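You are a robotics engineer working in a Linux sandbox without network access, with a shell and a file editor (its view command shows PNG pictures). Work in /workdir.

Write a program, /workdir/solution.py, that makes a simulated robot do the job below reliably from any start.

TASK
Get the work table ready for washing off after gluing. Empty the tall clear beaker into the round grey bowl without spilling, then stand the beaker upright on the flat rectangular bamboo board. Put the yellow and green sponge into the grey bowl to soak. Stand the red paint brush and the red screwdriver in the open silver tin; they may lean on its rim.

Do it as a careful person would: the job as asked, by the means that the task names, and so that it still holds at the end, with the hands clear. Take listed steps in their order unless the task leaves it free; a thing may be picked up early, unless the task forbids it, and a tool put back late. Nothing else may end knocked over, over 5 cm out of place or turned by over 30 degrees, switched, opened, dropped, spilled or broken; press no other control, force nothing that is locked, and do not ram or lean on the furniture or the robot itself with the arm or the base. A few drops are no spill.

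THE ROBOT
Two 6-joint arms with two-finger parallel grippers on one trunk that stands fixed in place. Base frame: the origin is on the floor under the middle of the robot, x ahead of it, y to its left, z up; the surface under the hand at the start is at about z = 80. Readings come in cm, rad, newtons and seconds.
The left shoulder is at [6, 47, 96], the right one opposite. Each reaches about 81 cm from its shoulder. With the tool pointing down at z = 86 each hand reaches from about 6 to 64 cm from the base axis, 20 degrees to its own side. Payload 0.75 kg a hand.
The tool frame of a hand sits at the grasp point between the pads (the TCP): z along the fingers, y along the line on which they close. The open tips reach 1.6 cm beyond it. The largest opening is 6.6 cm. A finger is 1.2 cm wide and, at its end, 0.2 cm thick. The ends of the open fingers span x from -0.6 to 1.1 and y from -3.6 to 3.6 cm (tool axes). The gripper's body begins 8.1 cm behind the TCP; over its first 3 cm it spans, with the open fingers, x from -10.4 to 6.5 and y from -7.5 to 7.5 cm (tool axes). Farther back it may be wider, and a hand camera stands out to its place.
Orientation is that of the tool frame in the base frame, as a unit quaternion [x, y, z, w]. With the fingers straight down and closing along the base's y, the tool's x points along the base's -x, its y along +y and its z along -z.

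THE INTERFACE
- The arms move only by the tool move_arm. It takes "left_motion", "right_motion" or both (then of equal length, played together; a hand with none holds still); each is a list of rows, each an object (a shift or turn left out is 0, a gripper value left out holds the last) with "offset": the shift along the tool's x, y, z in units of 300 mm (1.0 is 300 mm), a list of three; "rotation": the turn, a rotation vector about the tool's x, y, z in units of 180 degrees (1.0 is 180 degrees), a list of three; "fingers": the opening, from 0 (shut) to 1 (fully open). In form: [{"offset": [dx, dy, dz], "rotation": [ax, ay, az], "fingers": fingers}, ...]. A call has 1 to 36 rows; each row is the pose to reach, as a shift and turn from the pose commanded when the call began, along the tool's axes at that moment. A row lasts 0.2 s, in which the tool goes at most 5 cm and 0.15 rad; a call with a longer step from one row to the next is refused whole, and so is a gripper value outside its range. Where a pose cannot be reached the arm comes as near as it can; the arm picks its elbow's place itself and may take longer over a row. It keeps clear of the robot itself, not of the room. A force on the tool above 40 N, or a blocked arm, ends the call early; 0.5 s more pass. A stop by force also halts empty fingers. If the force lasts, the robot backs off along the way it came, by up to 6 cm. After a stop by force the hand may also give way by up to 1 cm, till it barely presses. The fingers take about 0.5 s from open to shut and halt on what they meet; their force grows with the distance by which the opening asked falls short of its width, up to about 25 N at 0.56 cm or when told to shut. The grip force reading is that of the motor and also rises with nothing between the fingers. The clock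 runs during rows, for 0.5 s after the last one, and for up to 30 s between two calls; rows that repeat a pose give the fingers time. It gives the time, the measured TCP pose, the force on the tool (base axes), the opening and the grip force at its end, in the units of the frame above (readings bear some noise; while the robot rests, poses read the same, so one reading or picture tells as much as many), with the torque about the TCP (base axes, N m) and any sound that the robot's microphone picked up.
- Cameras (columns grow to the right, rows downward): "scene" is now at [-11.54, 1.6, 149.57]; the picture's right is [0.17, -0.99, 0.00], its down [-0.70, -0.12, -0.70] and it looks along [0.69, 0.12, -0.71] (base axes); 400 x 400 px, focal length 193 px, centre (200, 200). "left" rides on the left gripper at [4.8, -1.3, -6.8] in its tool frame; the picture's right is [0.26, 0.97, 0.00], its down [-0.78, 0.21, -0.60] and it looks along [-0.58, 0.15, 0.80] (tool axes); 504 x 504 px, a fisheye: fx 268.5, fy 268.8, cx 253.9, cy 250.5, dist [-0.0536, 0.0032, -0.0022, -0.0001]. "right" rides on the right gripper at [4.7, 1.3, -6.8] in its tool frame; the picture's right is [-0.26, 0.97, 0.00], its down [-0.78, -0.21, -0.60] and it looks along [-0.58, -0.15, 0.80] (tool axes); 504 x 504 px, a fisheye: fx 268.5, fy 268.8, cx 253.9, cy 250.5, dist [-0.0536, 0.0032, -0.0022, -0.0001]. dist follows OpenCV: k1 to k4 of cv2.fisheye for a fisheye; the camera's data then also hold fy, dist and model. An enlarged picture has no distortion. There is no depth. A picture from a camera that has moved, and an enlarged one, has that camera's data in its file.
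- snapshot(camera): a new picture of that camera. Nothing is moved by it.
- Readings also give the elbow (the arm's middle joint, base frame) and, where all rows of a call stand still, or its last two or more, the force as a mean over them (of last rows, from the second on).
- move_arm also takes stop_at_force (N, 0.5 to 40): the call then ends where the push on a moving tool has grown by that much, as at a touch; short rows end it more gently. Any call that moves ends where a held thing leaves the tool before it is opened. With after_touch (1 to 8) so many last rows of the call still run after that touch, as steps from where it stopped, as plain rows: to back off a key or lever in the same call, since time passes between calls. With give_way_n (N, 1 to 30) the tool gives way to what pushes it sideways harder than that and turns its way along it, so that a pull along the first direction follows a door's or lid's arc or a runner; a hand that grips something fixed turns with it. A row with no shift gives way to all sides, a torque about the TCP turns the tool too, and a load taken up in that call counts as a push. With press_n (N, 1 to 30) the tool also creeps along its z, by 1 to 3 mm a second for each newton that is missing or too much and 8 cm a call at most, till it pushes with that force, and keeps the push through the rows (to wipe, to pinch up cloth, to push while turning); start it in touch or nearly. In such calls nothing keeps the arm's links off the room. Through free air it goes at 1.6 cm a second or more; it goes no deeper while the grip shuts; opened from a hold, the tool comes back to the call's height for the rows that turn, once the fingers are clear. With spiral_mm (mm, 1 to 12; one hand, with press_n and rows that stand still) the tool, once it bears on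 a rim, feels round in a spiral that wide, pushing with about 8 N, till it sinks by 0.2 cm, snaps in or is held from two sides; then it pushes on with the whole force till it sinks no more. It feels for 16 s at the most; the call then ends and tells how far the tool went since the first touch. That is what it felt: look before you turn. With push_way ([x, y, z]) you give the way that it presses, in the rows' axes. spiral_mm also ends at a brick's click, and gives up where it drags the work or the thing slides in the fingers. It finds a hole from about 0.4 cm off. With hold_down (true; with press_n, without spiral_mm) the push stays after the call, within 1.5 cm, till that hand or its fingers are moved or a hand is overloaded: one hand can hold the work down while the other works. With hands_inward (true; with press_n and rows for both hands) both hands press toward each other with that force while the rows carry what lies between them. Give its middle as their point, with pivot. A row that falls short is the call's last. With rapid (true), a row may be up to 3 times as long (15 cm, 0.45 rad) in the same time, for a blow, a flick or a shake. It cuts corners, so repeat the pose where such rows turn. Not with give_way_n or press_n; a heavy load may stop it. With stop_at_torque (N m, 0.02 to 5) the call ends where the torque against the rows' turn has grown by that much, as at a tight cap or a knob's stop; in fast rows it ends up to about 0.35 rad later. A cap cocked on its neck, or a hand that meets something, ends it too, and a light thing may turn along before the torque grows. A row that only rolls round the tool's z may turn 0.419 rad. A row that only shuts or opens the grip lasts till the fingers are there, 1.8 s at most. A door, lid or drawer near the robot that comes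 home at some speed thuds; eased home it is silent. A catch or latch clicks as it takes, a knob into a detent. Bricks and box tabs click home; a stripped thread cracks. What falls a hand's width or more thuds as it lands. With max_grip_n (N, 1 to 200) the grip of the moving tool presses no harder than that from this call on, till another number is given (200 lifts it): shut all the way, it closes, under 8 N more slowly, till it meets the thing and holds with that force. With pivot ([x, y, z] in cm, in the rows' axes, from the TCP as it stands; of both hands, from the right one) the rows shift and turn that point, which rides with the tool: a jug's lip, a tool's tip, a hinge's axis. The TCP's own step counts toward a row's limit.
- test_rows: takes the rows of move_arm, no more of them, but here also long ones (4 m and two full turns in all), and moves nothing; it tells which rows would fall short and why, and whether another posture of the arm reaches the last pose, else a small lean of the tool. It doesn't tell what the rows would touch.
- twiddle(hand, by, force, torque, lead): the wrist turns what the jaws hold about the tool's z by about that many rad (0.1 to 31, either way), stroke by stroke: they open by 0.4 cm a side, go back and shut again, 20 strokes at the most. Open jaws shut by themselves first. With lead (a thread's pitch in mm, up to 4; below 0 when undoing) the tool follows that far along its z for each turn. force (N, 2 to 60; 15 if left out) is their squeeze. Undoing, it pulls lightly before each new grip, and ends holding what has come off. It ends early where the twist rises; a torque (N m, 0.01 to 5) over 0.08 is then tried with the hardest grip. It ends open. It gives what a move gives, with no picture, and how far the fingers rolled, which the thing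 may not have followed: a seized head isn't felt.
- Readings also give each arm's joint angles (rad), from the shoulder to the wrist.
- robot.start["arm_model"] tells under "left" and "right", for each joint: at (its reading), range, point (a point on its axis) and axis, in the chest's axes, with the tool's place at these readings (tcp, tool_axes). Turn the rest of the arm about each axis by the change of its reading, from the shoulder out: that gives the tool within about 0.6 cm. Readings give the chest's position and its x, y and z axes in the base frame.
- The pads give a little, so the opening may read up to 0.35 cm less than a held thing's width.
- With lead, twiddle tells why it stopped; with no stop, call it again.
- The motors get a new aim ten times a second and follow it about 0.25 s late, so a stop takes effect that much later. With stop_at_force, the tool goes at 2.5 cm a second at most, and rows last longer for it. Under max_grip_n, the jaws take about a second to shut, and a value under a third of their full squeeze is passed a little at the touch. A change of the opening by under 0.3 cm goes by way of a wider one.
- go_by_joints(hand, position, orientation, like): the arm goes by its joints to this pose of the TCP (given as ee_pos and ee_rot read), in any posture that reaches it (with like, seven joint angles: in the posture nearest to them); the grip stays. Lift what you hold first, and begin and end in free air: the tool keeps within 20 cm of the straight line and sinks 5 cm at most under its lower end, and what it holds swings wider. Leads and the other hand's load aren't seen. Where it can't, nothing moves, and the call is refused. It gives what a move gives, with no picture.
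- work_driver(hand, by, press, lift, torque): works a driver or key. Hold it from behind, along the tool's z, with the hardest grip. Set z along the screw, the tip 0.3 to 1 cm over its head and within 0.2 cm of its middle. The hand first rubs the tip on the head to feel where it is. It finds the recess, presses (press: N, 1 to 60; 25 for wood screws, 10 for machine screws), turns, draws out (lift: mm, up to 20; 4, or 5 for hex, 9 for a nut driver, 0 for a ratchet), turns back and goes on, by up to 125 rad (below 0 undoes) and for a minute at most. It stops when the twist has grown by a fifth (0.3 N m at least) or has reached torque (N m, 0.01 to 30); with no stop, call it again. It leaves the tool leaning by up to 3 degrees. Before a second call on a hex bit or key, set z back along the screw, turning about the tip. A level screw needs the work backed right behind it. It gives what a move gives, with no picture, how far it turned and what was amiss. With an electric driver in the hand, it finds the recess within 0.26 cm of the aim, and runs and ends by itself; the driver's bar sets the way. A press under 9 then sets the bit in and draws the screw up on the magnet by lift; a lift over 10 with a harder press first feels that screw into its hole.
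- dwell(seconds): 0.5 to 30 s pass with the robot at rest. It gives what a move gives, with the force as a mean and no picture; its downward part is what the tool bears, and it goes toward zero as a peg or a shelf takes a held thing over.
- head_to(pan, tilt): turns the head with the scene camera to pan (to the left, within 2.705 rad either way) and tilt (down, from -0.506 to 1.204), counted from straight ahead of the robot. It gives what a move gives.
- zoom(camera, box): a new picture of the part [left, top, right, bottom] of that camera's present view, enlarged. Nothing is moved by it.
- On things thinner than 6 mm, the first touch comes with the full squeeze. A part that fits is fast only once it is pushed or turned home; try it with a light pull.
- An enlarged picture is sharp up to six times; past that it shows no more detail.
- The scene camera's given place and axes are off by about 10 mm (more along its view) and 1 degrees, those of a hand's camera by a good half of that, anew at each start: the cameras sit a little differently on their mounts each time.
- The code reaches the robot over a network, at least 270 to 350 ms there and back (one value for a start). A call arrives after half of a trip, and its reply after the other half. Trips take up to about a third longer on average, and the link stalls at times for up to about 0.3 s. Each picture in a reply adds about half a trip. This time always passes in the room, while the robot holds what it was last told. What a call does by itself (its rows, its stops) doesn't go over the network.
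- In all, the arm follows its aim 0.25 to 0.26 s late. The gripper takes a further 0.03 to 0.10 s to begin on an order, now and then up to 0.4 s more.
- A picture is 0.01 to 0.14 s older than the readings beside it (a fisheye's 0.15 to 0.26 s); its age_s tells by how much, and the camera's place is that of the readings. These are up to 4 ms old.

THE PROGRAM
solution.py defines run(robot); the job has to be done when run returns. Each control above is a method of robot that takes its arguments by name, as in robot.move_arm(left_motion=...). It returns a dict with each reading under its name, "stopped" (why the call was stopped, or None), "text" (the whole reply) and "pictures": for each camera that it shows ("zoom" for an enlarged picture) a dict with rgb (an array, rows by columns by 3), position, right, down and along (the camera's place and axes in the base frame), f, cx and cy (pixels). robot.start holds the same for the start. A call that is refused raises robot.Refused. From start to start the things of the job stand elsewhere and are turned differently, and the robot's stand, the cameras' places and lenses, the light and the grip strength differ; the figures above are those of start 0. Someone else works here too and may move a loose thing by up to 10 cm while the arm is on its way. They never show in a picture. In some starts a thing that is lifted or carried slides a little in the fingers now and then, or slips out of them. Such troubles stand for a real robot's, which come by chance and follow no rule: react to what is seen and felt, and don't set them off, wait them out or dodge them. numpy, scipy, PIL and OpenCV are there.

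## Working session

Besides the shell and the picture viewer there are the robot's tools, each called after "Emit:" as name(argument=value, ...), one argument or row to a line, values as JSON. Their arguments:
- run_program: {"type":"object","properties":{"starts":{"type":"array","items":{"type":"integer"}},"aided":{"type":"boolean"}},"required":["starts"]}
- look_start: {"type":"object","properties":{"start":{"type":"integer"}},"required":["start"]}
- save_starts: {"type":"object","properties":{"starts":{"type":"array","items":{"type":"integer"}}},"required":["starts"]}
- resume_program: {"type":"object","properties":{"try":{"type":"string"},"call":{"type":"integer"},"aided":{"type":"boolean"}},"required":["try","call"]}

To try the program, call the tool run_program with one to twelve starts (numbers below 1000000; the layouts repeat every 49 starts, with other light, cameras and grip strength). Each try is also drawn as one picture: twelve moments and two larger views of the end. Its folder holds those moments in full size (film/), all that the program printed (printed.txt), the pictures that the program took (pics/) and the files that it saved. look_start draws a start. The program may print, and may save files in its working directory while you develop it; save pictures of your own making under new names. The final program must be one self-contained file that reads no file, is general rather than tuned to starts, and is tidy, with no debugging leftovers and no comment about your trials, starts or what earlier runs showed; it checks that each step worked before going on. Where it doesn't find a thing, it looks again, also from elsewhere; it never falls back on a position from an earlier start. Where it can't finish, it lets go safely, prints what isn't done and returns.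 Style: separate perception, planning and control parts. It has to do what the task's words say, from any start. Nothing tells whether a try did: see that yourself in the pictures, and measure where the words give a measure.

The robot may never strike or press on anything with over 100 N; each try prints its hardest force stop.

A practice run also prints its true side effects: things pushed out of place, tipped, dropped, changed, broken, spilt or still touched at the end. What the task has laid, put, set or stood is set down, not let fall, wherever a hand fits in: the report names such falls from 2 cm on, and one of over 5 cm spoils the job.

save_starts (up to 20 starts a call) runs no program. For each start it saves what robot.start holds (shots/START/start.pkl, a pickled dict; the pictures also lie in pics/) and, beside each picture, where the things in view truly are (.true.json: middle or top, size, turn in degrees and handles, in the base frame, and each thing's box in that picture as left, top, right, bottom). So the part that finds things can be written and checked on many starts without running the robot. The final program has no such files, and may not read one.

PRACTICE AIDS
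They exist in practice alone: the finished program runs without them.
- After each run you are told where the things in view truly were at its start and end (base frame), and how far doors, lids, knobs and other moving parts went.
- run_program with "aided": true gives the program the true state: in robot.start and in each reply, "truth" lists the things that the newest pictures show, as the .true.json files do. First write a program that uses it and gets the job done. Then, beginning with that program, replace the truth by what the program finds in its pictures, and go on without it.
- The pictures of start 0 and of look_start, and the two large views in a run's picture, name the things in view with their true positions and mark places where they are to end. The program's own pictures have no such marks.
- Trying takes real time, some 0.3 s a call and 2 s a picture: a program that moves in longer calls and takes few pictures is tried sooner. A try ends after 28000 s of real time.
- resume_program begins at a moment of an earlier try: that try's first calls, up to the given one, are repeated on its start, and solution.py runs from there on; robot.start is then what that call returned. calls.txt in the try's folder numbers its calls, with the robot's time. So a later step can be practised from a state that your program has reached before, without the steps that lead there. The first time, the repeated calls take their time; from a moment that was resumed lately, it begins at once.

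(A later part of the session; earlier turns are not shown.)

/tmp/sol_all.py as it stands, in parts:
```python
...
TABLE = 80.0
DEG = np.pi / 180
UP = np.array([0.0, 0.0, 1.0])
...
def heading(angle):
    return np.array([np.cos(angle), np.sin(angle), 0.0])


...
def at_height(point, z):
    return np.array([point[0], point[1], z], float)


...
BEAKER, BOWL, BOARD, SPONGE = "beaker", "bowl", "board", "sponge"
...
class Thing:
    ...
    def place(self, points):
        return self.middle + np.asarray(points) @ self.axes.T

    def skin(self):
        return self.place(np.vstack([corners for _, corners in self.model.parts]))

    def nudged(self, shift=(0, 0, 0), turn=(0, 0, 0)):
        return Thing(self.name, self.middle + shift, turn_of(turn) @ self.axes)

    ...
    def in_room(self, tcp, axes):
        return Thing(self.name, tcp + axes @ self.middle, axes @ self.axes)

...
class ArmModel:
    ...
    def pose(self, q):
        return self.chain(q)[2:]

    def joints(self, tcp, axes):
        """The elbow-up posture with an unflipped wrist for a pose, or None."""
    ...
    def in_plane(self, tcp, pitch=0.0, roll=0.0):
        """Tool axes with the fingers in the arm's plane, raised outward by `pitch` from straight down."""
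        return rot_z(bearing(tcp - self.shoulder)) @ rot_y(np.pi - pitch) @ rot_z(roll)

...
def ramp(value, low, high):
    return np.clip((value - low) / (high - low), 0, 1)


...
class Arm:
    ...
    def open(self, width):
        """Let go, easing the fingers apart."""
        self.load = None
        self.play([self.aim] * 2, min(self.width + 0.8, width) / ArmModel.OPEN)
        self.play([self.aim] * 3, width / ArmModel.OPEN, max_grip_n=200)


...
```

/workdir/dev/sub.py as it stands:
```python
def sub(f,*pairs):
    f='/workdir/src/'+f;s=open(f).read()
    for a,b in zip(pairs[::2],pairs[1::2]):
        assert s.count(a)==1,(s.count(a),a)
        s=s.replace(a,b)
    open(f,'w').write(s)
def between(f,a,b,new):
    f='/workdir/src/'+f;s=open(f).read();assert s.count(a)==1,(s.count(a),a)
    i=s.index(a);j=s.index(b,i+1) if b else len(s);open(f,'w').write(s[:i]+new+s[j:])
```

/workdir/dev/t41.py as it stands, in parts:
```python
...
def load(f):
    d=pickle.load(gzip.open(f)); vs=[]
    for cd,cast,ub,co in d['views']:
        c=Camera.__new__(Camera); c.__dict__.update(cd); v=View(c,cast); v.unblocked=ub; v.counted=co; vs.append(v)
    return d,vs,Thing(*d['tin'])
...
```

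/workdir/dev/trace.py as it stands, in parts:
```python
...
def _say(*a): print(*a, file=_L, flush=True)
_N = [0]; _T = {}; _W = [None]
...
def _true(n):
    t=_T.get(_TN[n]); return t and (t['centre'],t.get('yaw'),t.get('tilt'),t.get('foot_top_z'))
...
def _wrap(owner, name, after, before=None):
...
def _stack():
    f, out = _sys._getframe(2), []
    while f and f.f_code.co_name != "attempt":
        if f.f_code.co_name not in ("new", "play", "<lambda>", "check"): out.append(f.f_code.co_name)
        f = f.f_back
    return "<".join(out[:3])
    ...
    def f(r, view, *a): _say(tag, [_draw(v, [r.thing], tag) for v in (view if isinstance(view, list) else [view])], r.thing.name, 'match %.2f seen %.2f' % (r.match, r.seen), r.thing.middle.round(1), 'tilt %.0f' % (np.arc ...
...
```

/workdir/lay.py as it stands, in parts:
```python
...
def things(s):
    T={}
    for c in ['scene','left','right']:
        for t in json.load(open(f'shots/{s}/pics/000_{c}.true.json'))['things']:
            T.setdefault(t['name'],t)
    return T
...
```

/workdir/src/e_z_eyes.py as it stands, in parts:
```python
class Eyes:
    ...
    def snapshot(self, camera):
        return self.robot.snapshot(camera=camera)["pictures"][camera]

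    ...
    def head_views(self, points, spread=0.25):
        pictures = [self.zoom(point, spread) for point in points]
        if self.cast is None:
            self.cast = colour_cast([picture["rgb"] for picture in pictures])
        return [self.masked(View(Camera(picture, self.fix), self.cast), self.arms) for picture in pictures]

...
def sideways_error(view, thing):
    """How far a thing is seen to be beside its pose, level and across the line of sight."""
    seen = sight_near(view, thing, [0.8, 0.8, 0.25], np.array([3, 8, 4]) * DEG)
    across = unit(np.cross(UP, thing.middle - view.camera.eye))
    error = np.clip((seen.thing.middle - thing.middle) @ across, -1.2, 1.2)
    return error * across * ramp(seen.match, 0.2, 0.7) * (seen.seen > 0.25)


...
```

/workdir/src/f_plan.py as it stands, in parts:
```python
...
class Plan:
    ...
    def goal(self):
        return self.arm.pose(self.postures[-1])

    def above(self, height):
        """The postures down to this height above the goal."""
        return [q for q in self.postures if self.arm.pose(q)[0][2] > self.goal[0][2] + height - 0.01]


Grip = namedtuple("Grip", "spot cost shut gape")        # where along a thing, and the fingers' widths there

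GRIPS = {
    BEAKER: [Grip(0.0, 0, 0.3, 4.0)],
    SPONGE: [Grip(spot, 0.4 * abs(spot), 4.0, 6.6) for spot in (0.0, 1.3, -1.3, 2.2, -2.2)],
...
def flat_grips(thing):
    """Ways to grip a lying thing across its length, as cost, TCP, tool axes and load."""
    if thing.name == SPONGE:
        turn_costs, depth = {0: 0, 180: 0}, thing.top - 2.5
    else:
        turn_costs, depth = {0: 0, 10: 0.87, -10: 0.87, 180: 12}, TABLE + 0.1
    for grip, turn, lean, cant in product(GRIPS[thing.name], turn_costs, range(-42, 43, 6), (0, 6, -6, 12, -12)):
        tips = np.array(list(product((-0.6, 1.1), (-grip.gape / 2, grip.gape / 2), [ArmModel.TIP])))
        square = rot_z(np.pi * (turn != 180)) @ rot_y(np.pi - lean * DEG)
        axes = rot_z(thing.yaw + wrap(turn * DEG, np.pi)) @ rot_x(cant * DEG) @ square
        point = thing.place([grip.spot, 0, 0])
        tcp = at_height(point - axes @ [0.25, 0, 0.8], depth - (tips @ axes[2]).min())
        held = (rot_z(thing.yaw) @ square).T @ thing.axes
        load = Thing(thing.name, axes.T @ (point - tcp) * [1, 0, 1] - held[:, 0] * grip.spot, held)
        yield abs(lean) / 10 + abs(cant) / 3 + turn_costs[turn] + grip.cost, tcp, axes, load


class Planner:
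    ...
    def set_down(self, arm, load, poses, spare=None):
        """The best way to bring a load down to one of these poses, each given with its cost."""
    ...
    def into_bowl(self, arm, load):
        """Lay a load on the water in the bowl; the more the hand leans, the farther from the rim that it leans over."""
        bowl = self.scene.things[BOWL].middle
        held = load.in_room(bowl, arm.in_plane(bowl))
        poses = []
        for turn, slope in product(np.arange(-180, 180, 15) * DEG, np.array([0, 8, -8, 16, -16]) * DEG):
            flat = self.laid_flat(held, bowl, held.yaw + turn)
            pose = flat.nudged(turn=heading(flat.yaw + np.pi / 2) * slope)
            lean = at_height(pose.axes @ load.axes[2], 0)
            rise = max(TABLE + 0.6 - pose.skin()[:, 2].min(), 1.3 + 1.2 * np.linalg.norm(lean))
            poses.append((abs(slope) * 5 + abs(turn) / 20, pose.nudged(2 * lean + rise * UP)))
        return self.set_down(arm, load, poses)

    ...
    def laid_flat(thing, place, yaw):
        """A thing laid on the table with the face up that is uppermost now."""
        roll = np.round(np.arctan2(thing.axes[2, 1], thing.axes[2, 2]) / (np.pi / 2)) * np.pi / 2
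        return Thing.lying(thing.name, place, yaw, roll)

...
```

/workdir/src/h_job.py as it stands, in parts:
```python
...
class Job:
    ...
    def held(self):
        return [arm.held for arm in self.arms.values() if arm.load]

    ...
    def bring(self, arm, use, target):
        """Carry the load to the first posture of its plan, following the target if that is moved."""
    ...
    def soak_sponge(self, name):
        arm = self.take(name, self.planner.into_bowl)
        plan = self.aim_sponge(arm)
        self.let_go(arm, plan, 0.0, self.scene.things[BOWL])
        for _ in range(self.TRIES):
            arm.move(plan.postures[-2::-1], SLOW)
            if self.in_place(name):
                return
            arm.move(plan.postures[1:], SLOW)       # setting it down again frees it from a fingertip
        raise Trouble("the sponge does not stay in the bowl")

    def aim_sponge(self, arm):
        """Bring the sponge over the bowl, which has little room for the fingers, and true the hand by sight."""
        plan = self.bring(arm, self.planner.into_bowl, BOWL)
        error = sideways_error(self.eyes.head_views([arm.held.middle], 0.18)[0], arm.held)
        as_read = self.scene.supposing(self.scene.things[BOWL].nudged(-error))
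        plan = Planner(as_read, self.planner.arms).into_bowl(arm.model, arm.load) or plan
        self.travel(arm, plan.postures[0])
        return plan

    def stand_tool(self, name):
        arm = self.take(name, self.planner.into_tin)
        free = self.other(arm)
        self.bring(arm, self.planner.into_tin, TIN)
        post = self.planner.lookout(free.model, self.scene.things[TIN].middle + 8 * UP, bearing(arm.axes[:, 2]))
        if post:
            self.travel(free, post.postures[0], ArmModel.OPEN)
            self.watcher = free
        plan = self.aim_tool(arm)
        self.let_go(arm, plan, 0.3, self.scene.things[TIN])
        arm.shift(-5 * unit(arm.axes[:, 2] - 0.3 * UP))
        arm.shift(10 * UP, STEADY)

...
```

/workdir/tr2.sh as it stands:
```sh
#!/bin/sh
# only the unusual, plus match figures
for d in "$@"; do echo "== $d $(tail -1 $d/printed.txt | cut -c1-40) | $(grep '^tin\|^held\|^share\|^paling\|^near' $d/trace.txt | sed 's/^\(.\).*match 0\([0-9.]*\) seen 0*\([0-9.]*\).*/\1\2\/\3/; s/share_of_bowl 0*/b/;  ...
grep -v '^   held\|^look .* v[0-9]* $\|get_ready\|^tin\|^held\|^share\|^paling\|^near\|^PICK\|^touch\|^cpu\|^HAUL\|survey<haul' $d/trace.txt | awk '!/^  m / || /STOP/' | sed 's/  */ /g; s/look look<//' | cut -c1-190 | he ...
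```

```bash
cd /workdir; ./tr2.sh runs/056_*; for s in 3047 3033 3051 3023 3026; do echo "#### $s"; awk '/PICK sponge/{f=1} /share_of_bowl/{f=0} f' runs/056_start$s/trace.txt | grep -v "^look" | tail -14 | sed 's/  */ /g' | cut -c1-140; done
```

```text
== runs/056_start3023 The job is done. | p.52 n.91/.99 n.91/.53 b1.0 b1.0 h.64/.81 t.82/.60 h.70/.60 t.78/.15 t.79/.36 b1.0 p.49  cpu 75
== runs/056_start3024 The job is done. | p.52 n.97/1.00 n.90/.67 b1.0 b1.0 h.67/.94 t.82/.53 h.87/.77 t.85/.48 t.75/.45 b1.0 p.5  cpu 17
== runs/056_start3025 The job is done. | p.51 n.98/.98 n.91/.75 b1.0 b1.0 h.76/.76 t.80/.55 h.87/.64 t.82/.31 t.67/.40 b1.0 p.5  cpu 16
== runs/056_start3026 The job is done. | p.52 n.96/.99 n.88/.63 b1.0 b1.0 h.73/.61 t.72/.62 h.82/.52 h.73/.94 h.75/.92 t.79/.48 t.84/.53 b1.0 p.51  cpu 24
TROUBLE the paint brush is no longer between the fingers
survey<recover v24 [('paint brush', [46.0, 4.7, 80.6], 0)]
== runs/056_start3027 The job is done. | p.5 n.97/1.00 n.93/.73 b1.0 b1.0 h.71/.82 t.83/.62 h.83/.68 t.81/.60 t.77/.55 b1.0 p.5  cpu 27
== runs/056_start3028 The job is done. | p.48 n.97/1.00 n.93/.67 b1.0 b1.0 h.71/.80 t.83/.56 h.86/.64 t.83/.49 t.73/.44 b1.0 p.48  cpu 24
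== runs/056_start3033 The job is done. | p.48 n.96/1.00 n.92/.60 b1.0 b1.0 h.67/.68 t.83/.61 h.80/.61 t.86/.59 t.75/.55 b1.0 p.48  cpu 16
== runs/056_start3047 The job is done. | p.47 n.99/1.00 n.99/1.00 n.91/.70 b1.0 b1.0 h.72/.87 t.87/.53 h.87/.68 t.80/.46 t.78/.41 b1.0 p.47  cpu 21
== runs/056_start3049 The job is done. | p.51 n.96/.95 n.97/1.00 n.96/.35 b1.0 b1.0 h.71/.82 t.84/.56 h.82/.68 t.57/.62 t.71/.30 b1.0 p.51  cpu 22
== runs/056_start3051 The job is done. | p.53 n.97/1.00 n.96/1.00 n.95/.19 b1.0 b1.0 h.69/.66 t.78/.54 h.88/.62 t.80/.75 t.71/.46 b1.0 p.53  cpu 21
== runs/056_start3061 The job is done. | p.45 n.93/.97 n.92/.97 n.93/.65 b1.0 b1.0 h.61/.82 t.85/.55 h.82/.63 t.58/.52 t.60/.44 b1.0 p.45  cpu 22
== runs/056_start3062 The job is done. | p.48 n.97/1.00 n.98/1.00 n.91/.68 b1.0 b1.0 h.68/.78 t.82/.56 h.85/.63 t.91/.63 t.75/.29 b1.0 p.48  cpu 16
#### 3047
 m l 139.4 move<travel<aim_sponge [53.8 20.9 95.7] err [-0.34 0.1 0.07] F [13. -6. -2.] w 5.36 3.7 sp 54.8 
 m l 147.4 move<travel<aim_sponge [54. 21.6 99.1] err [-0.3 0.04 0.25] F [ 8. -4. -3.] w 5.36 3.5 sp 54.9 
 m l 149.3 move<travel<aim_sponge [55.2 20.7 95.2] err [-0.34 0.08 -0.46] F [-10. 8. 0.] w 5.36 3.5 sp 54.8 
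 m l 152.1 move<shift<let_go [55.5 20.6 89.2] err [-0.21 -0.19 -0.19] F [ 4. -3. 6.] w 5.36 3.7 sp 53.6 
 m l 154.0 move<shift<let_go [55.4 20.9 86.7] err [-0.16 -0.06 -0.08] F [ 3. -3. 6.] w 5.36 2.8 sp 52.9 
 m l 155.4 move<shift<let_go [55.4 20.9 85.4] err [-0.14 -0.08 -0.11] F [ 3. -4. 6.] w 5.36 4.2 sp 52.8 
 m l 157.3 move<shift<touch_down [55.4 20.9 85.1] err [-0.17 -0.04 -0.13] F [ 3. -3. 5.] w 5.36 3.5 sp 52.7 
 m l 158.5 move<shift<touch_down [55.4 20.9 84.8] err [-0.15 -0.08 -0.12] F [ 1. -3. 5.] w 5.36 4.2 sp 52.7 
 m l 159.8 move<shift<touch_down [55.4 20.9 84.5] err [-0.15 -0.03 -0.16] F [ 3. -3. 5.] w 5.36 3.7 sp 52.6 
 m l 161.0 move<shift<touch_down [55.4 20.9 84.2] err [-0.25 0.03 -0.34] F [-3. 0. 4.] w 5.36 4.0 sp 52.6 
touch 83.9 81.43
 m l 167.5 open<let_go<soak_sponge [55.4 20.9 84.2] err [-0.28 0.05 -0.34] F [-3. 3. -0.] w 6.21 1.3 sp 52.6 
 m l 169.3 open<let_go<soak_sponge [55.4 20.9 84.2] err [-0.25 0.01 -0.35] F [ 9. -7. 2.] w 6.6 0.0 sp 52.6 
 m l 174.4 move<soak_sponge<put_away [55.2 20.7 95.2] err [-0.05 -0.28 0.68] F [-2. 2. -8.] w 6.6 0.0 sp 55.1 
#### 3033
 m l 131.8 move<travel<bring [59.9 20.1 95.4] err [-0.03 0.04 0.25] F [ 23. -13. 1.] w 5.4 3.7 sp 55.0 
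near ['v17'] sponge match 0.92 seen 0.60 [60. 20. 94.8] tilt 3 
 m l 134.2 move<travel<aim_sponge [59.9 20.1 95.4] err [-0.07 0.02 0.27] F [ 21. -11. 1.] w 5.4 3.7 sp 54.9 
 m l 137.4 move<shift<let_go [60.8 19.7 89.4] err [-0.05 0.1 -0.11] F [ 3. -2. 6.] w 5.4 3.5 sp 54.2 
 m l 139.3 move<shift<let_go [60.8 19.7 86.9] err [-0.06 0.13 -0.11] F [ 3. -1. 5.] w 5.4 3.9 sp 53.7 
 m l 140.8 move<shift<let_go [60.8 19.7 85.6] err [-0.04 0.12 -0.09] F [ 4. -2. 5.] w 5.4 3.8 sp 53.6 
 m l 142.6 move<shift<touch_down [60.8 19.7 85.3] err [ 0.01 0.13 -0.14] F [ 3. -2. 6.] w 5.4 3.4 sp 53.6 
 m l 143.8 move<shift<touch_down [60.8 19.7 85. ] err [ 0.01 0.11 -0.09] F [ 3. -2. 5.] w 5.4 3.4 sp 53.5 
 m l 145.2 move<shift<touch_down [60.8 19.7 84.7] err [-0.09 0.16 -0.23] F [-3. 2. 4.] w 5.4 3.5 sp 53.4 
 m l 146.4 move<shift<touch_down [60.8 19.7 84.4] err [-0.05 0.16 -0.06] F [ 2. -2. 6.] w 5.4 4.0 sp 53.4 
touch 84.39 81.76
 m l 147.8 open<let_go<soak_sponge [60.8 19.7 84.4] err [-0.08 0.18 -0.25] F [-1. -0. 4.] w 6.22 1.1 sp 53.4 
 m l 149.3 open<let_go<soak_sponge [60.8 19.7 84.4] err [-0.04 0.29 -0.3 ] F [-3. 3. 4.] w 6.6 0.1 sp 53.4 
 m l 154.4 move<soak_sponge<put_away [59.9 20.1 95.4] err [0.19 0.08 0.65] F [ 3. -1. -7.] w 6.6 0.1 sp 55.2 
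#### 3051
 m l 130.2 move<travel<bring [60.4 25.1 95.3] err [-0.19 0.21 0.4 ] F [10. -6. -4.] w 5.28 4.3 sp 54.5 
near ['v18'] sponge match 0.95 seen 0.19 [60.8 26.2 94.8] tilt 3 
 m l 132.4 move<travel<aim_sponge [60.4 25.1 95.3] err [-0.18 0.27 0.46] F [ 9. -5. -3.] w 5.28 4.6 sp 54.5 
 m l 135.4 move<shift<let_go [60.6 24.9 89.3] err [ 0.03 0.19 -0.1 ] F [ 4. -2. 6.] w 5.28 4.0 sp 53.4 
 m l 137.2 move<shift<let_go [60.4 24.9 86.8] err [ 0.01 0.04 -0.16] F [ 4. -3. 6.] w 5.28 3.9 sp 52.8 
 m l 138.6 move<shift<let_go [60.4 24.9 85.5] err [-0.07 0.02 -0.2 ] F [ 4. -4. 6.] w 5.28 3.9 sp 52.5 
 m l 140.4 move<shift<touch_down [60.4 24.9 85.2] err [-0.04 -0. -0.11] F [ 5. -4. 6.] w 5.28 3.8 sp 52.6 
 m l 141.6 move<shift<touch_down [60.4 24.9 84.9] err [-0.05 -0. -0.17] F [ 4. -3. 7.] w 5.28 3.9 sp 52.5 
 m l 142.8 move<shift<touch_down [60.4 24.9 84.6] err [-0.12 0.03 -0.2 ] F [ 5. -4. 6.] w 5.28 4.6 sp 52.4 
 m l 144.0 move<shift<touch_down [60.4 24.9 84.3] err [-0.13 -0.01 -0.13] F [ 2. -2. 6.] w 5.28 3.9 sp 52.4 
touch 84.21 81.78
 m l 150.0 open<let_go<soak_sponge [60.4 24.9 84.3] err [-0.13 -0.01 -0.39] F [ 4. -2. 4.] w 6.12 0.9 sp 52.3 
 m l 151.6 open<let_go<soak_sponge [60.4 24.9 84.3] err [-0.17 -0.01 -0.44] F [ 1. -1. 4.] w 6.57 0.1 sp 52.2 
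 m l 156.6 move<soak_sponge<put_away [60.4 25.1 95.3] err [ 0.19 -0.03 0.56] F [-2. 1. -9.] w 6.61 0.0 sp 54.7 
#### 3023
 m l 250.7 move<travel<bring [58.4 11.1 95.3] err [ 0.1 -0.03 0.18] F [-12. 8. 0.] w 5.2 4.0 sp 55.4 
near ['v27'] sponge match 0.91 seen 0.53 [60.5 9.8 94.6] tilt 11 
 m l 253.7 move<travel<aim_sponge [58.3 11.5 95.3] err [0.09 0.1 0.44] F [ 24. -17. 2.] w 5.2 4.1 sp 55.1 
 m l 257.1 move<shift<let_go [59.5 10.6 89.3] err [0.09 0.2 0.1 ] F [-15. 10. 2.] w 5.2 3.7 sp 55.1 
 m l 259.1 move<shift<let_go [59.5 10.6 86.8] err [ 0.09 0.28 -0.01] F [ 5. -2. 6.] w 5.2 4.5 sp 54.6 
 m l 260.7 move<shift<let_go [59.5 10.6 85.6] err [0.1 0.25 0.05] F [ 6. -3. 6.] w 5.2 3.8 sp 54.5 
 m l 262.7 move<shift<touch_down [59.5 10.6 85.3] err [ 0.03 0.27 -0.04] F [ 6. -3. 6.] w 5.2 4.5 sp 54.4 
 m l 264.1 move<shift<touch_down [59.5 10.6 85. ] err [0.03 0.22 0.05] F [ 4. -2. 6.] w 5.2 4.2 sp 54.4 
 m l 265.4 move<shift<touch_down [59.5 10.6 84.7] err [ 0.04 0.22 -0. ] F [ 3. -2. 6.] w 5.2 3.5 sp 54.4 
 m l 266.7 move<shift<touch_down [59.5 10.6 84.4] err [0.04 0.21 0.06] F [ 3. -2. 7.] w 5.2 4.1 sp 54.4 
touch 84.45 81.43
 m l 268.9 open<let_go<soak_sponge [59.5 10.6 84.4] err [0.04 0.18 0.06] F [-2. 1. -0.] w 6.03 1.6 sp 54.3 
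 m l 270.6 open<let_go<soak_sponge [59.5 10.6 84.4] err [0.03 0.17 0.06] F [ 5. -3. 1.] w 6.6 0.1 sp 54.3 
 m l 275.7 move<soak_sponge<put_away [58.3 11.5 95.3] err [0.21 0.14 0.91] F [ 6. -5. -6.] w 6.6 0.1 sp 55.2 
#### 3026
 m l 135.5 move<travel<bring [53.9 27.2 94.3] err [ 0.24 -0.05 0.85] F [16. -8. -1.] w 5.26 4.0 sp 55.2 
 m l 138.6 move<travel<bring [54.9 30. 94.6] err [0.16 0.01 0.77] F [20. -7. 1.] w 5.26 3.5 sp 55.2 
near ['v17'] sponge match 0.88 seen 0.63 [55.1 30.8 94.1] tilt 7 
 m l 141.2 move<travel<aim_sponge [54.8 29.7 94.6] err [ 0.15 -0.05 0.81] F [13. -4. -2.] w 5.26 3.6 sp 55.1 
 m l 144.6 move<shift<let_go [55.3 29.6 88.6] err [ 0.03 -0.03 -0.08] F [ 4. -1. 6.] w 5.26 3.7 sp 53.8 
 m l 146.5 move<shift<let_go [55.3 29.6 86.1] err [-0.05 -0. 0.11] F [ 4. -2. 6.] w 5.26 3.9 sp 53.2 
 m l 148.0 move<shift<let_go [55.5 29.5 84.8] err [-0.2 0.03 -0.27] F [-9. 4. 3.] w 5.26 4.3 sp 53.1 
 m l 149.9 move<shift<touch_down [55.5 29.5 84.5] err [-0.03 -0.04 -0.01] F [ 3. -1. 6.] w 5.26 3.8 sp 53.2 
 m l 151.2 move<shift<touch_down [55.5 29.5 84.2] err [-0.09 -0.02 -0.05] F [ 5. -3. 6.] w 5.26 3.8 sp 53.0 
 m l 152.4 move<shift<touch_down [55.5 29.5 83.9] err [-0.14 -0.01 -0.21] F [-3. 2. 4.] w 5.26 3.5 sp 53.0 
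touch 83.74 81.43
 m l 154.6 open<let_go<soak_sponge [55.5 29.5 83.9] err [-0.19 0.03 -0.36] F [-12. 4. 3.] w 5.97 1.5 sp 53.0 
 m l 156.1 open<let_go<soak_sponge [55.5 29.5 83.9] err [-0.2 -0.01 -0.4 ] F [-15. 4. 2.] w 6.59 0.0 sp 53.0 
 m l 161.0 move<soak_sponge<put_away [54.8 29.7 94.6] err [ 0.23 -0.19 0.4 ] F [ 6. -2. -7.] w 6.59 0.1 sp 55.2 
```

View /workdir/runs/056_start3047/film.png

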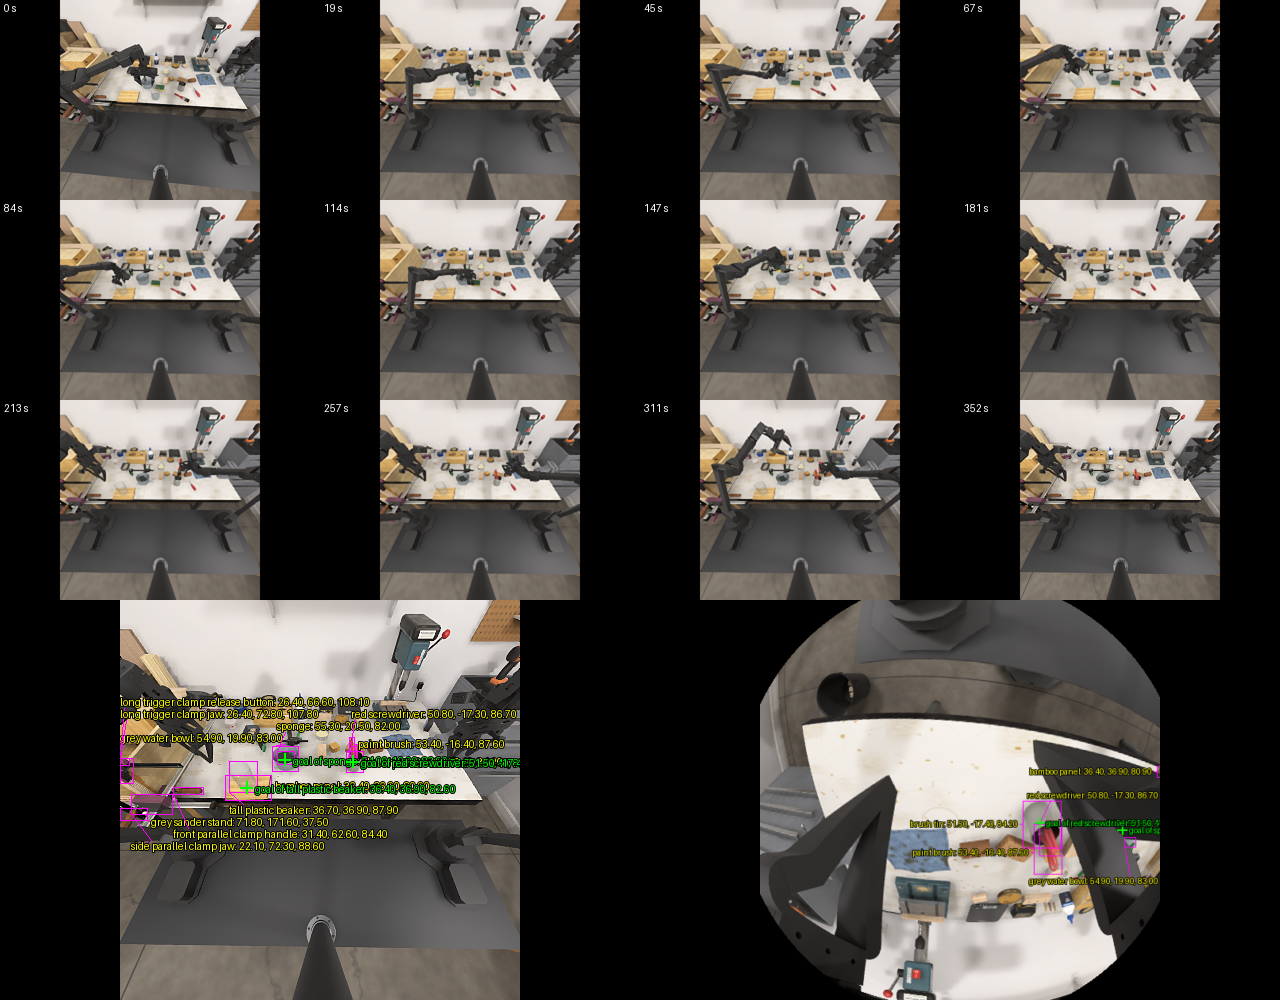

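```bash
cd /workdir/dev; python3 - <<'EOF'
from sub import *
sub('f_plan.py','''rise = max(TABLE + 0.6 - pose.skin()[:, 2].min(), 1.3 + 1.2 * np.linalg.norm(lean))
            poses.append((abs(slope) * 5 + abs(turn) / 20, pose.nudged(2 * lean + rise * UP)))''',
'''poses.append((abs(slope) + abs(turn) / 20, pose.nudged(1.8 * lean + 2.0 * UP)))''',
'''"""Lay a load on the water in the bowl; the more the hand leans, the farther from the rim that it leans over."""''',
'''"""Sink a load into the bowl's water; the more the hand leans, the farther from the rim that it leans over."""''',
'{0: 0, 180: 0}, thing.top - 2.5','{0: 0, 180: 0}, thing.top - 1.8',
'''> self.goal[0][2] + height - 0.01]
''','''> self.goal[0][2] + height - 0.01]

    def shifted(self, offset):
        """The plan moved a little, if the arm reaches that."""
        postures = [self.arm.joints(*self.arm.shifted(*self.arm.pose(q), offset, (0, 0, 0))) for q in self.postures]
        return self if any(q is None for q in postures) else replace(self, postures=postures)
''')
between('h_job.py','    def aim_sponge(','    def stand_tool(','')
sub('h_job.py','''        plan = self.aim_sponge(arm)
''','''        plan = self.bring(arm, self.planner.into_bowl, BOWL)
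        plan = plan.shifted(-sideways_error(self.eyes.head_views([arm.held.middle], 0.18)[0], arm.held))
''')
sub('e_z_eyes.py','ramp(seen.match, 0.2, 0.7) * (seen.seen > 0.25)','ramp(seen.score, 0.2, 0.55)')
EOF
cat > bowl_touch.py <<'EOF'

_pa = Job.put_away
Job.put_away = lambda s, n, h: n in (BEAKER, SPONGE) and _pa(s, n, h)
Job.look_over = lambda s: None
_J = []
_wrap(Job, "run", None, _J.append)
def _bt(r, s, reply, *a):
    if _W[0] != SPONGE: return
    _say("   BOWL", _true(BOWL), 'tcp', s.tcp.round(2), 'z', s.axes[:, 2].round(2), 'y', s.axes[:, 1].round(2), s.load and ('held', s.held.middle.round(1), round(s.held.yaw / DEG)))
    if "shift<let_go" in (lambda: _stack())() + "|" + "<".join(f.name for f in __import__("traceback").extract_stack()[::-1]):
        e = _J[0].eyes; p = e.snapshot(s.side); _N[0] += 1
        _pk.dump(dict(p=p, cal=_C[-1], tcp=s.tcp, axes=s.axes, q=s.q, w=s.width, load=(s.load.middle, s.load.axes), bowl=_J[0].scene.things[BOWL].middle, truth=dict(_T)), _gz.open("b%02d.pkz" % _N[0], "wb", 1))
_C = []
_wrap(globals(), "calibrate_hand", lambda r, *a: _C.append(r))
_wrap(Arm, "arrived", _bt)
EOF
cd ..; python3 dev/t22.py 9 11 13 23 24 37 44 0 34; ./build.sh dev/bowl_touch.py
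```

```text
9 [55. 20.]  l(30,0)4.6 s55.0 > l(30,0)0.8 s54.6 gap 1.4 z 83.6 q5 1.7 5s
11 [55. 20.]  l(30,0)3.8 s55.1 > l(30,0)0.8 s54.6 gap 1.4 z 83.6 q5 -1.7 5s
13 [60. 25.]  l(30,0)3.9 s55.3 > l(30,0)0.8 s54.7 gap 1.4 z 83.6 q5 -1.9 3s
23 [60. 20.]  l(-30,0)3.6 s55.0 > l(-22,0)0.4 s55.1 gap 2.1 z 83.6 q5 0.0 6s
24 [55. 25.]  l(-12,0)2.1 s55.4 > l(-12,0)0.2 s52.6 gap 1.8 z 83.6 q5 -0.0 1s
37 [55. 30.]  l(0,0)2.8 s55.0 > l(0,0)0.2 s55.2 gap 1.7 z 83.6 q5 0.0 2s
44 [60. 20.]  l(-24,0)3.3 s55.9 > l(-24,0)0.5 s55.0 gap 2.0 z 83.6 q5 0.0 1s
0 [55. 30.]  l(0,0)0.1 s47.5 > l(0,0)0.0 s55.0 gap 2.2 z 83.6 q5 -0.0 0s
34 [60. 10.] HH l(-18,0)4.0 s55.0 > l(-34,0)2.1 s55.9 gap 0.9 z 83.6 q5 -0.0 55s

1929 solution.py
```

```bash
cd /workdir; ls -d runs/05[6-9]* | tail -3; grep -n "thing.top - 1.8\|def shifted\|sideways_error\|1.8 \* lean" solution.py; tail -5 solution.py | cut -c1-100; grep -n -A14 "def into_bowl" src/f_plan.py
```

```text
runs/056_start3051
runs/056_start3061
runs/056_start3062
248:    def shifted(self, tcp, axes, offset, turn):
834:def sideways_error(view, thing):
926:    def shifted(self, offset):
981:        turn_costs, depth = {0: 0, 180: 0}, thing.top - 1.8
1202:            poses.append((abs(slope) + abs(turn) / 20, pose.nudged(1.8 * lean + 2.0 * UP)))
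1725:        plan = plan.shifted(-sideways_error(self.eyes.head_views([arm.held.middle], 0.18)[0], arm.held))
        e = _J[0].eyes; p = e.snapshot(s.side); _N[0] += 1
        _pk.dump(dict(p=p, cal=_C[-1], tcp=s.tcp, axes=s.axes, q=s.q, w=s.width, load=(s.load.middle
_C = []
_wrap(globals(), "calibrate_hand", lambda r, *a: _C.append(r))
_wrap(Arm, "arrived", _bt)
293:    def into_bowl(self, arm, load):
294-        """Sink a load into the bowl's water; the more the hand leans, the farther from the rim that it leans over."""
295-        bowl = self.scene.things[BOWL].middle
296-        held = load.in_room(bowl, arm.in_plane(bowl))
297-        poses = []
298-        for turn, slope in product(np.arange(-180, 180, 15) * DEG, np.array([0, 8, -8, 16, -16]) * DEG):
299-            flat = self.laid_flat(held, bowl, held.yaw + turn)
300-            pose = flat.nudged(turn=heading(flat.yaw + np.pi / 2) * slope)
301-            lean = at_height(pose.axes @ load.axes[2], 0)
302-            poses.append((abs(slope) + abs(turn) / 20, pose.nudged(1.8 * lean + 2.0 * UP)))
303-        return self.set_down(arm, load, poses)
304-
305-    @staticmethod
306-    def laid_flat(thing, place, yaw):
307-        """A thing laid on the table with the face up that is uppermost now."""
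```

```bash
cd /workdir/dev; python3 - <<'EOF'
from sub import *
sub('f_plan.py','poses.append((abs(slope) + abs(turn) / 20, pose.nudged','poses.append((abs(slope) + abs(turn) / 20 + 4 * lean @ lean, pose.nudged')
EOF
cd ..; python3 dev/t22.py 9 11 13 23 24 37 44 0 34; ./build.sh dev/bowl_touch.py
```

```text
9 [55. 20.]  l(24,0)4.6 s56.2 > l(8,0)0.9 s55.9 gap 2.2 z 83.6 q5 2.3 4s
11 [55. 20.]  l(30,0)3.8 s55.1 > l(14,0)0.7 s55.0 gap 2.2 z 83.6 q5 -2.2 5s
13 [60. 25.]  l(30,0)4.0 s55.3 > l(14,0)0.9 s55.6 gap 2.2 z 83.6 q5 -2.8 3s
23 [60. 20.]  l(-30,0)4.2 s55.0 > l(-22,0)1.0 s55.1 gap 2.1 z 83.6 q5 0.0 6s
24 [55. 25.]  l(-12,0)2.1 s55.4 > l(-4,0)0.2 s55.0 gap 2.0 z 83.6 q5 -0.0 1s
37 [55. 30.]  l(0,0)2.8 s55.0 > l(0,0)0.2 s55.2 gap 1.7 z 83.6 q5 0.0 1s
44 [60. 20.]  l(-24,0)3.9 s55.9 > l(-24,0)1.1 s55.0 gap 2.0 z 83.6 q5 0.0 7s
0 [55. 30.]  l(0,0)0.1 s47.5 > l(0,0)0.0 s55.0 gap 2.2 z 83.6 q5 -0.0 0s
34 [60. 10.] HH l(-18,0)5.3 s55.0 > l(-34,0)3.4 s55.9 gap 0.9 z 83.6 q5 -0.0 53s

1929 solution.py
```

```bash
cd /workdir/dev; python3 - <<'EOF'
from sub import *
between('f_plan.py','    def into_bowl(','    @staticmethod\n    def laid_flat','''    def into_bowl(self, arm, load):
        """Sink a load into the bowl's water, with the hand as upright and as near the middle as may be."""
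        bowl = self.scene.things[BOWL]
        held = load.in_room(bowl.middle, arm.in_plane(bowl.middle))
        poses = []
        for turn, slope in product(np.arange(-180, 180, 15) * DEG, np.array([0, 8, -8, 16, -16]) * DEG):
            flat = self.laid_flat(held, bowl.middle, held.yaw + turn)
            pose = flat.nudged(2.0 * UP, heading(flat.yaw + np.pi / 2) * slope)
            tcp, fingers = pose.place(-load.middle @ load.axes), pose.axes @ load.axes[2]
            off = at_height(tcp + fingers * (bowl.top - tcp[2]) / fingers[2] - bowl.middle, 0)
            cost = abs(slope) + abs(turn) / 20 + 4 * (1 - fingers[2] ** 2)
            poses.append((cost, pose.nudged(-off / max(np.linalg.norm(off), 1.2))))
        return self.set_down(arm, load, poses)

''')
EOF
cd ..; python3 dev/t22.py 9 11 13 23 24 37 44 0 34; ./build.sh dev/bowl_touch.py
```

```text
9 [55. 20.]  l(24,0)4.8 s56.2 > l(8,0)0.6 s55.4 gap 2.2 z 83.6 q5 -2.6 4s
11 [55. 20.]  l(30,0)3.7 s55.1 > l(14,0)0.7 s55.0 gap 2.2 z 83.6 q5 -2.2 5s
13 [60. 25.]  l(30,0)3.9 s55.3 > l(14,0)0.8 s55.5 gap 2.2 z 83.6 q5 -2.8 3s
23 [60. 20.]  l(-30,0)4.0 s55.0 > l(-22,0)0.8 s55.0 gap 2.0 z 83.6 q5 0.0 6s
24 [55. 25.]  l(-18,0)2.2 s55.0 > l(-10,0)0.3 s54.2 gap 2.2 z 83.6 q5 -0.0 1s
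37 [55. 30.]  l(0,0)3.0 s54.8 > l(0,0)0.8 s55.1 gap 1.7 z 83.6 q5 0.0 2s
44 [60. 20.]  l(-24,0)3.6 s55.9 > l(-24,0)0.8 s55.0 gap 1.8 z 83.6 q5 0.0 7s
0 [55. 30.]  l(0,0)0.2 s47.5 > l(0,0)0.1 s55.0 gap 2.2 z 83.6 q5 -0.0 0s
34 [60. 10.] HH l(-18,0)5.0 s55.0 > l(-34,0)3.1 s55.7 gap 0.9 z 83.6 q5 -0.0 56s

1931 solution.py
```

```bash
cd /workdir/dev; python3 - <<'EOF'
from sub import *
sub('f_plan.py','-off / max(np.linalg.norm(off), 1.2)','-0.8 * off / max(np.linalg.norm(off), 1)')
EOF
cd ..; python3 dev/t22.py 9 23 37 44; ./build.sh dev/bowl_touch.py
```

```text
9 [55. 20.]  l(24,0)4.4 s56.2 > l(8,0)0.6 s55.4 gap 2.2 z 83.6 q5 2.6 5s
23 [60. 20.]  l(-30,0)4.0 s55.0 > l(-22,0)0.8 s55.0 gap 1.9 z 83.6 q5 0.0 7s
37 [55. 30.]  l(0,0)2.7 s54.8 > l(0,0)0.6 s55.1 gap 1.6 z 83.6 q5 -0.5 2s
44 [60. 20.]  l(-24,0)3.6 s55.9 > l(-24,0)0.8 s55.0 gap 1.8 z 83.6 q5 0.0 8s

1931 solution.py
```

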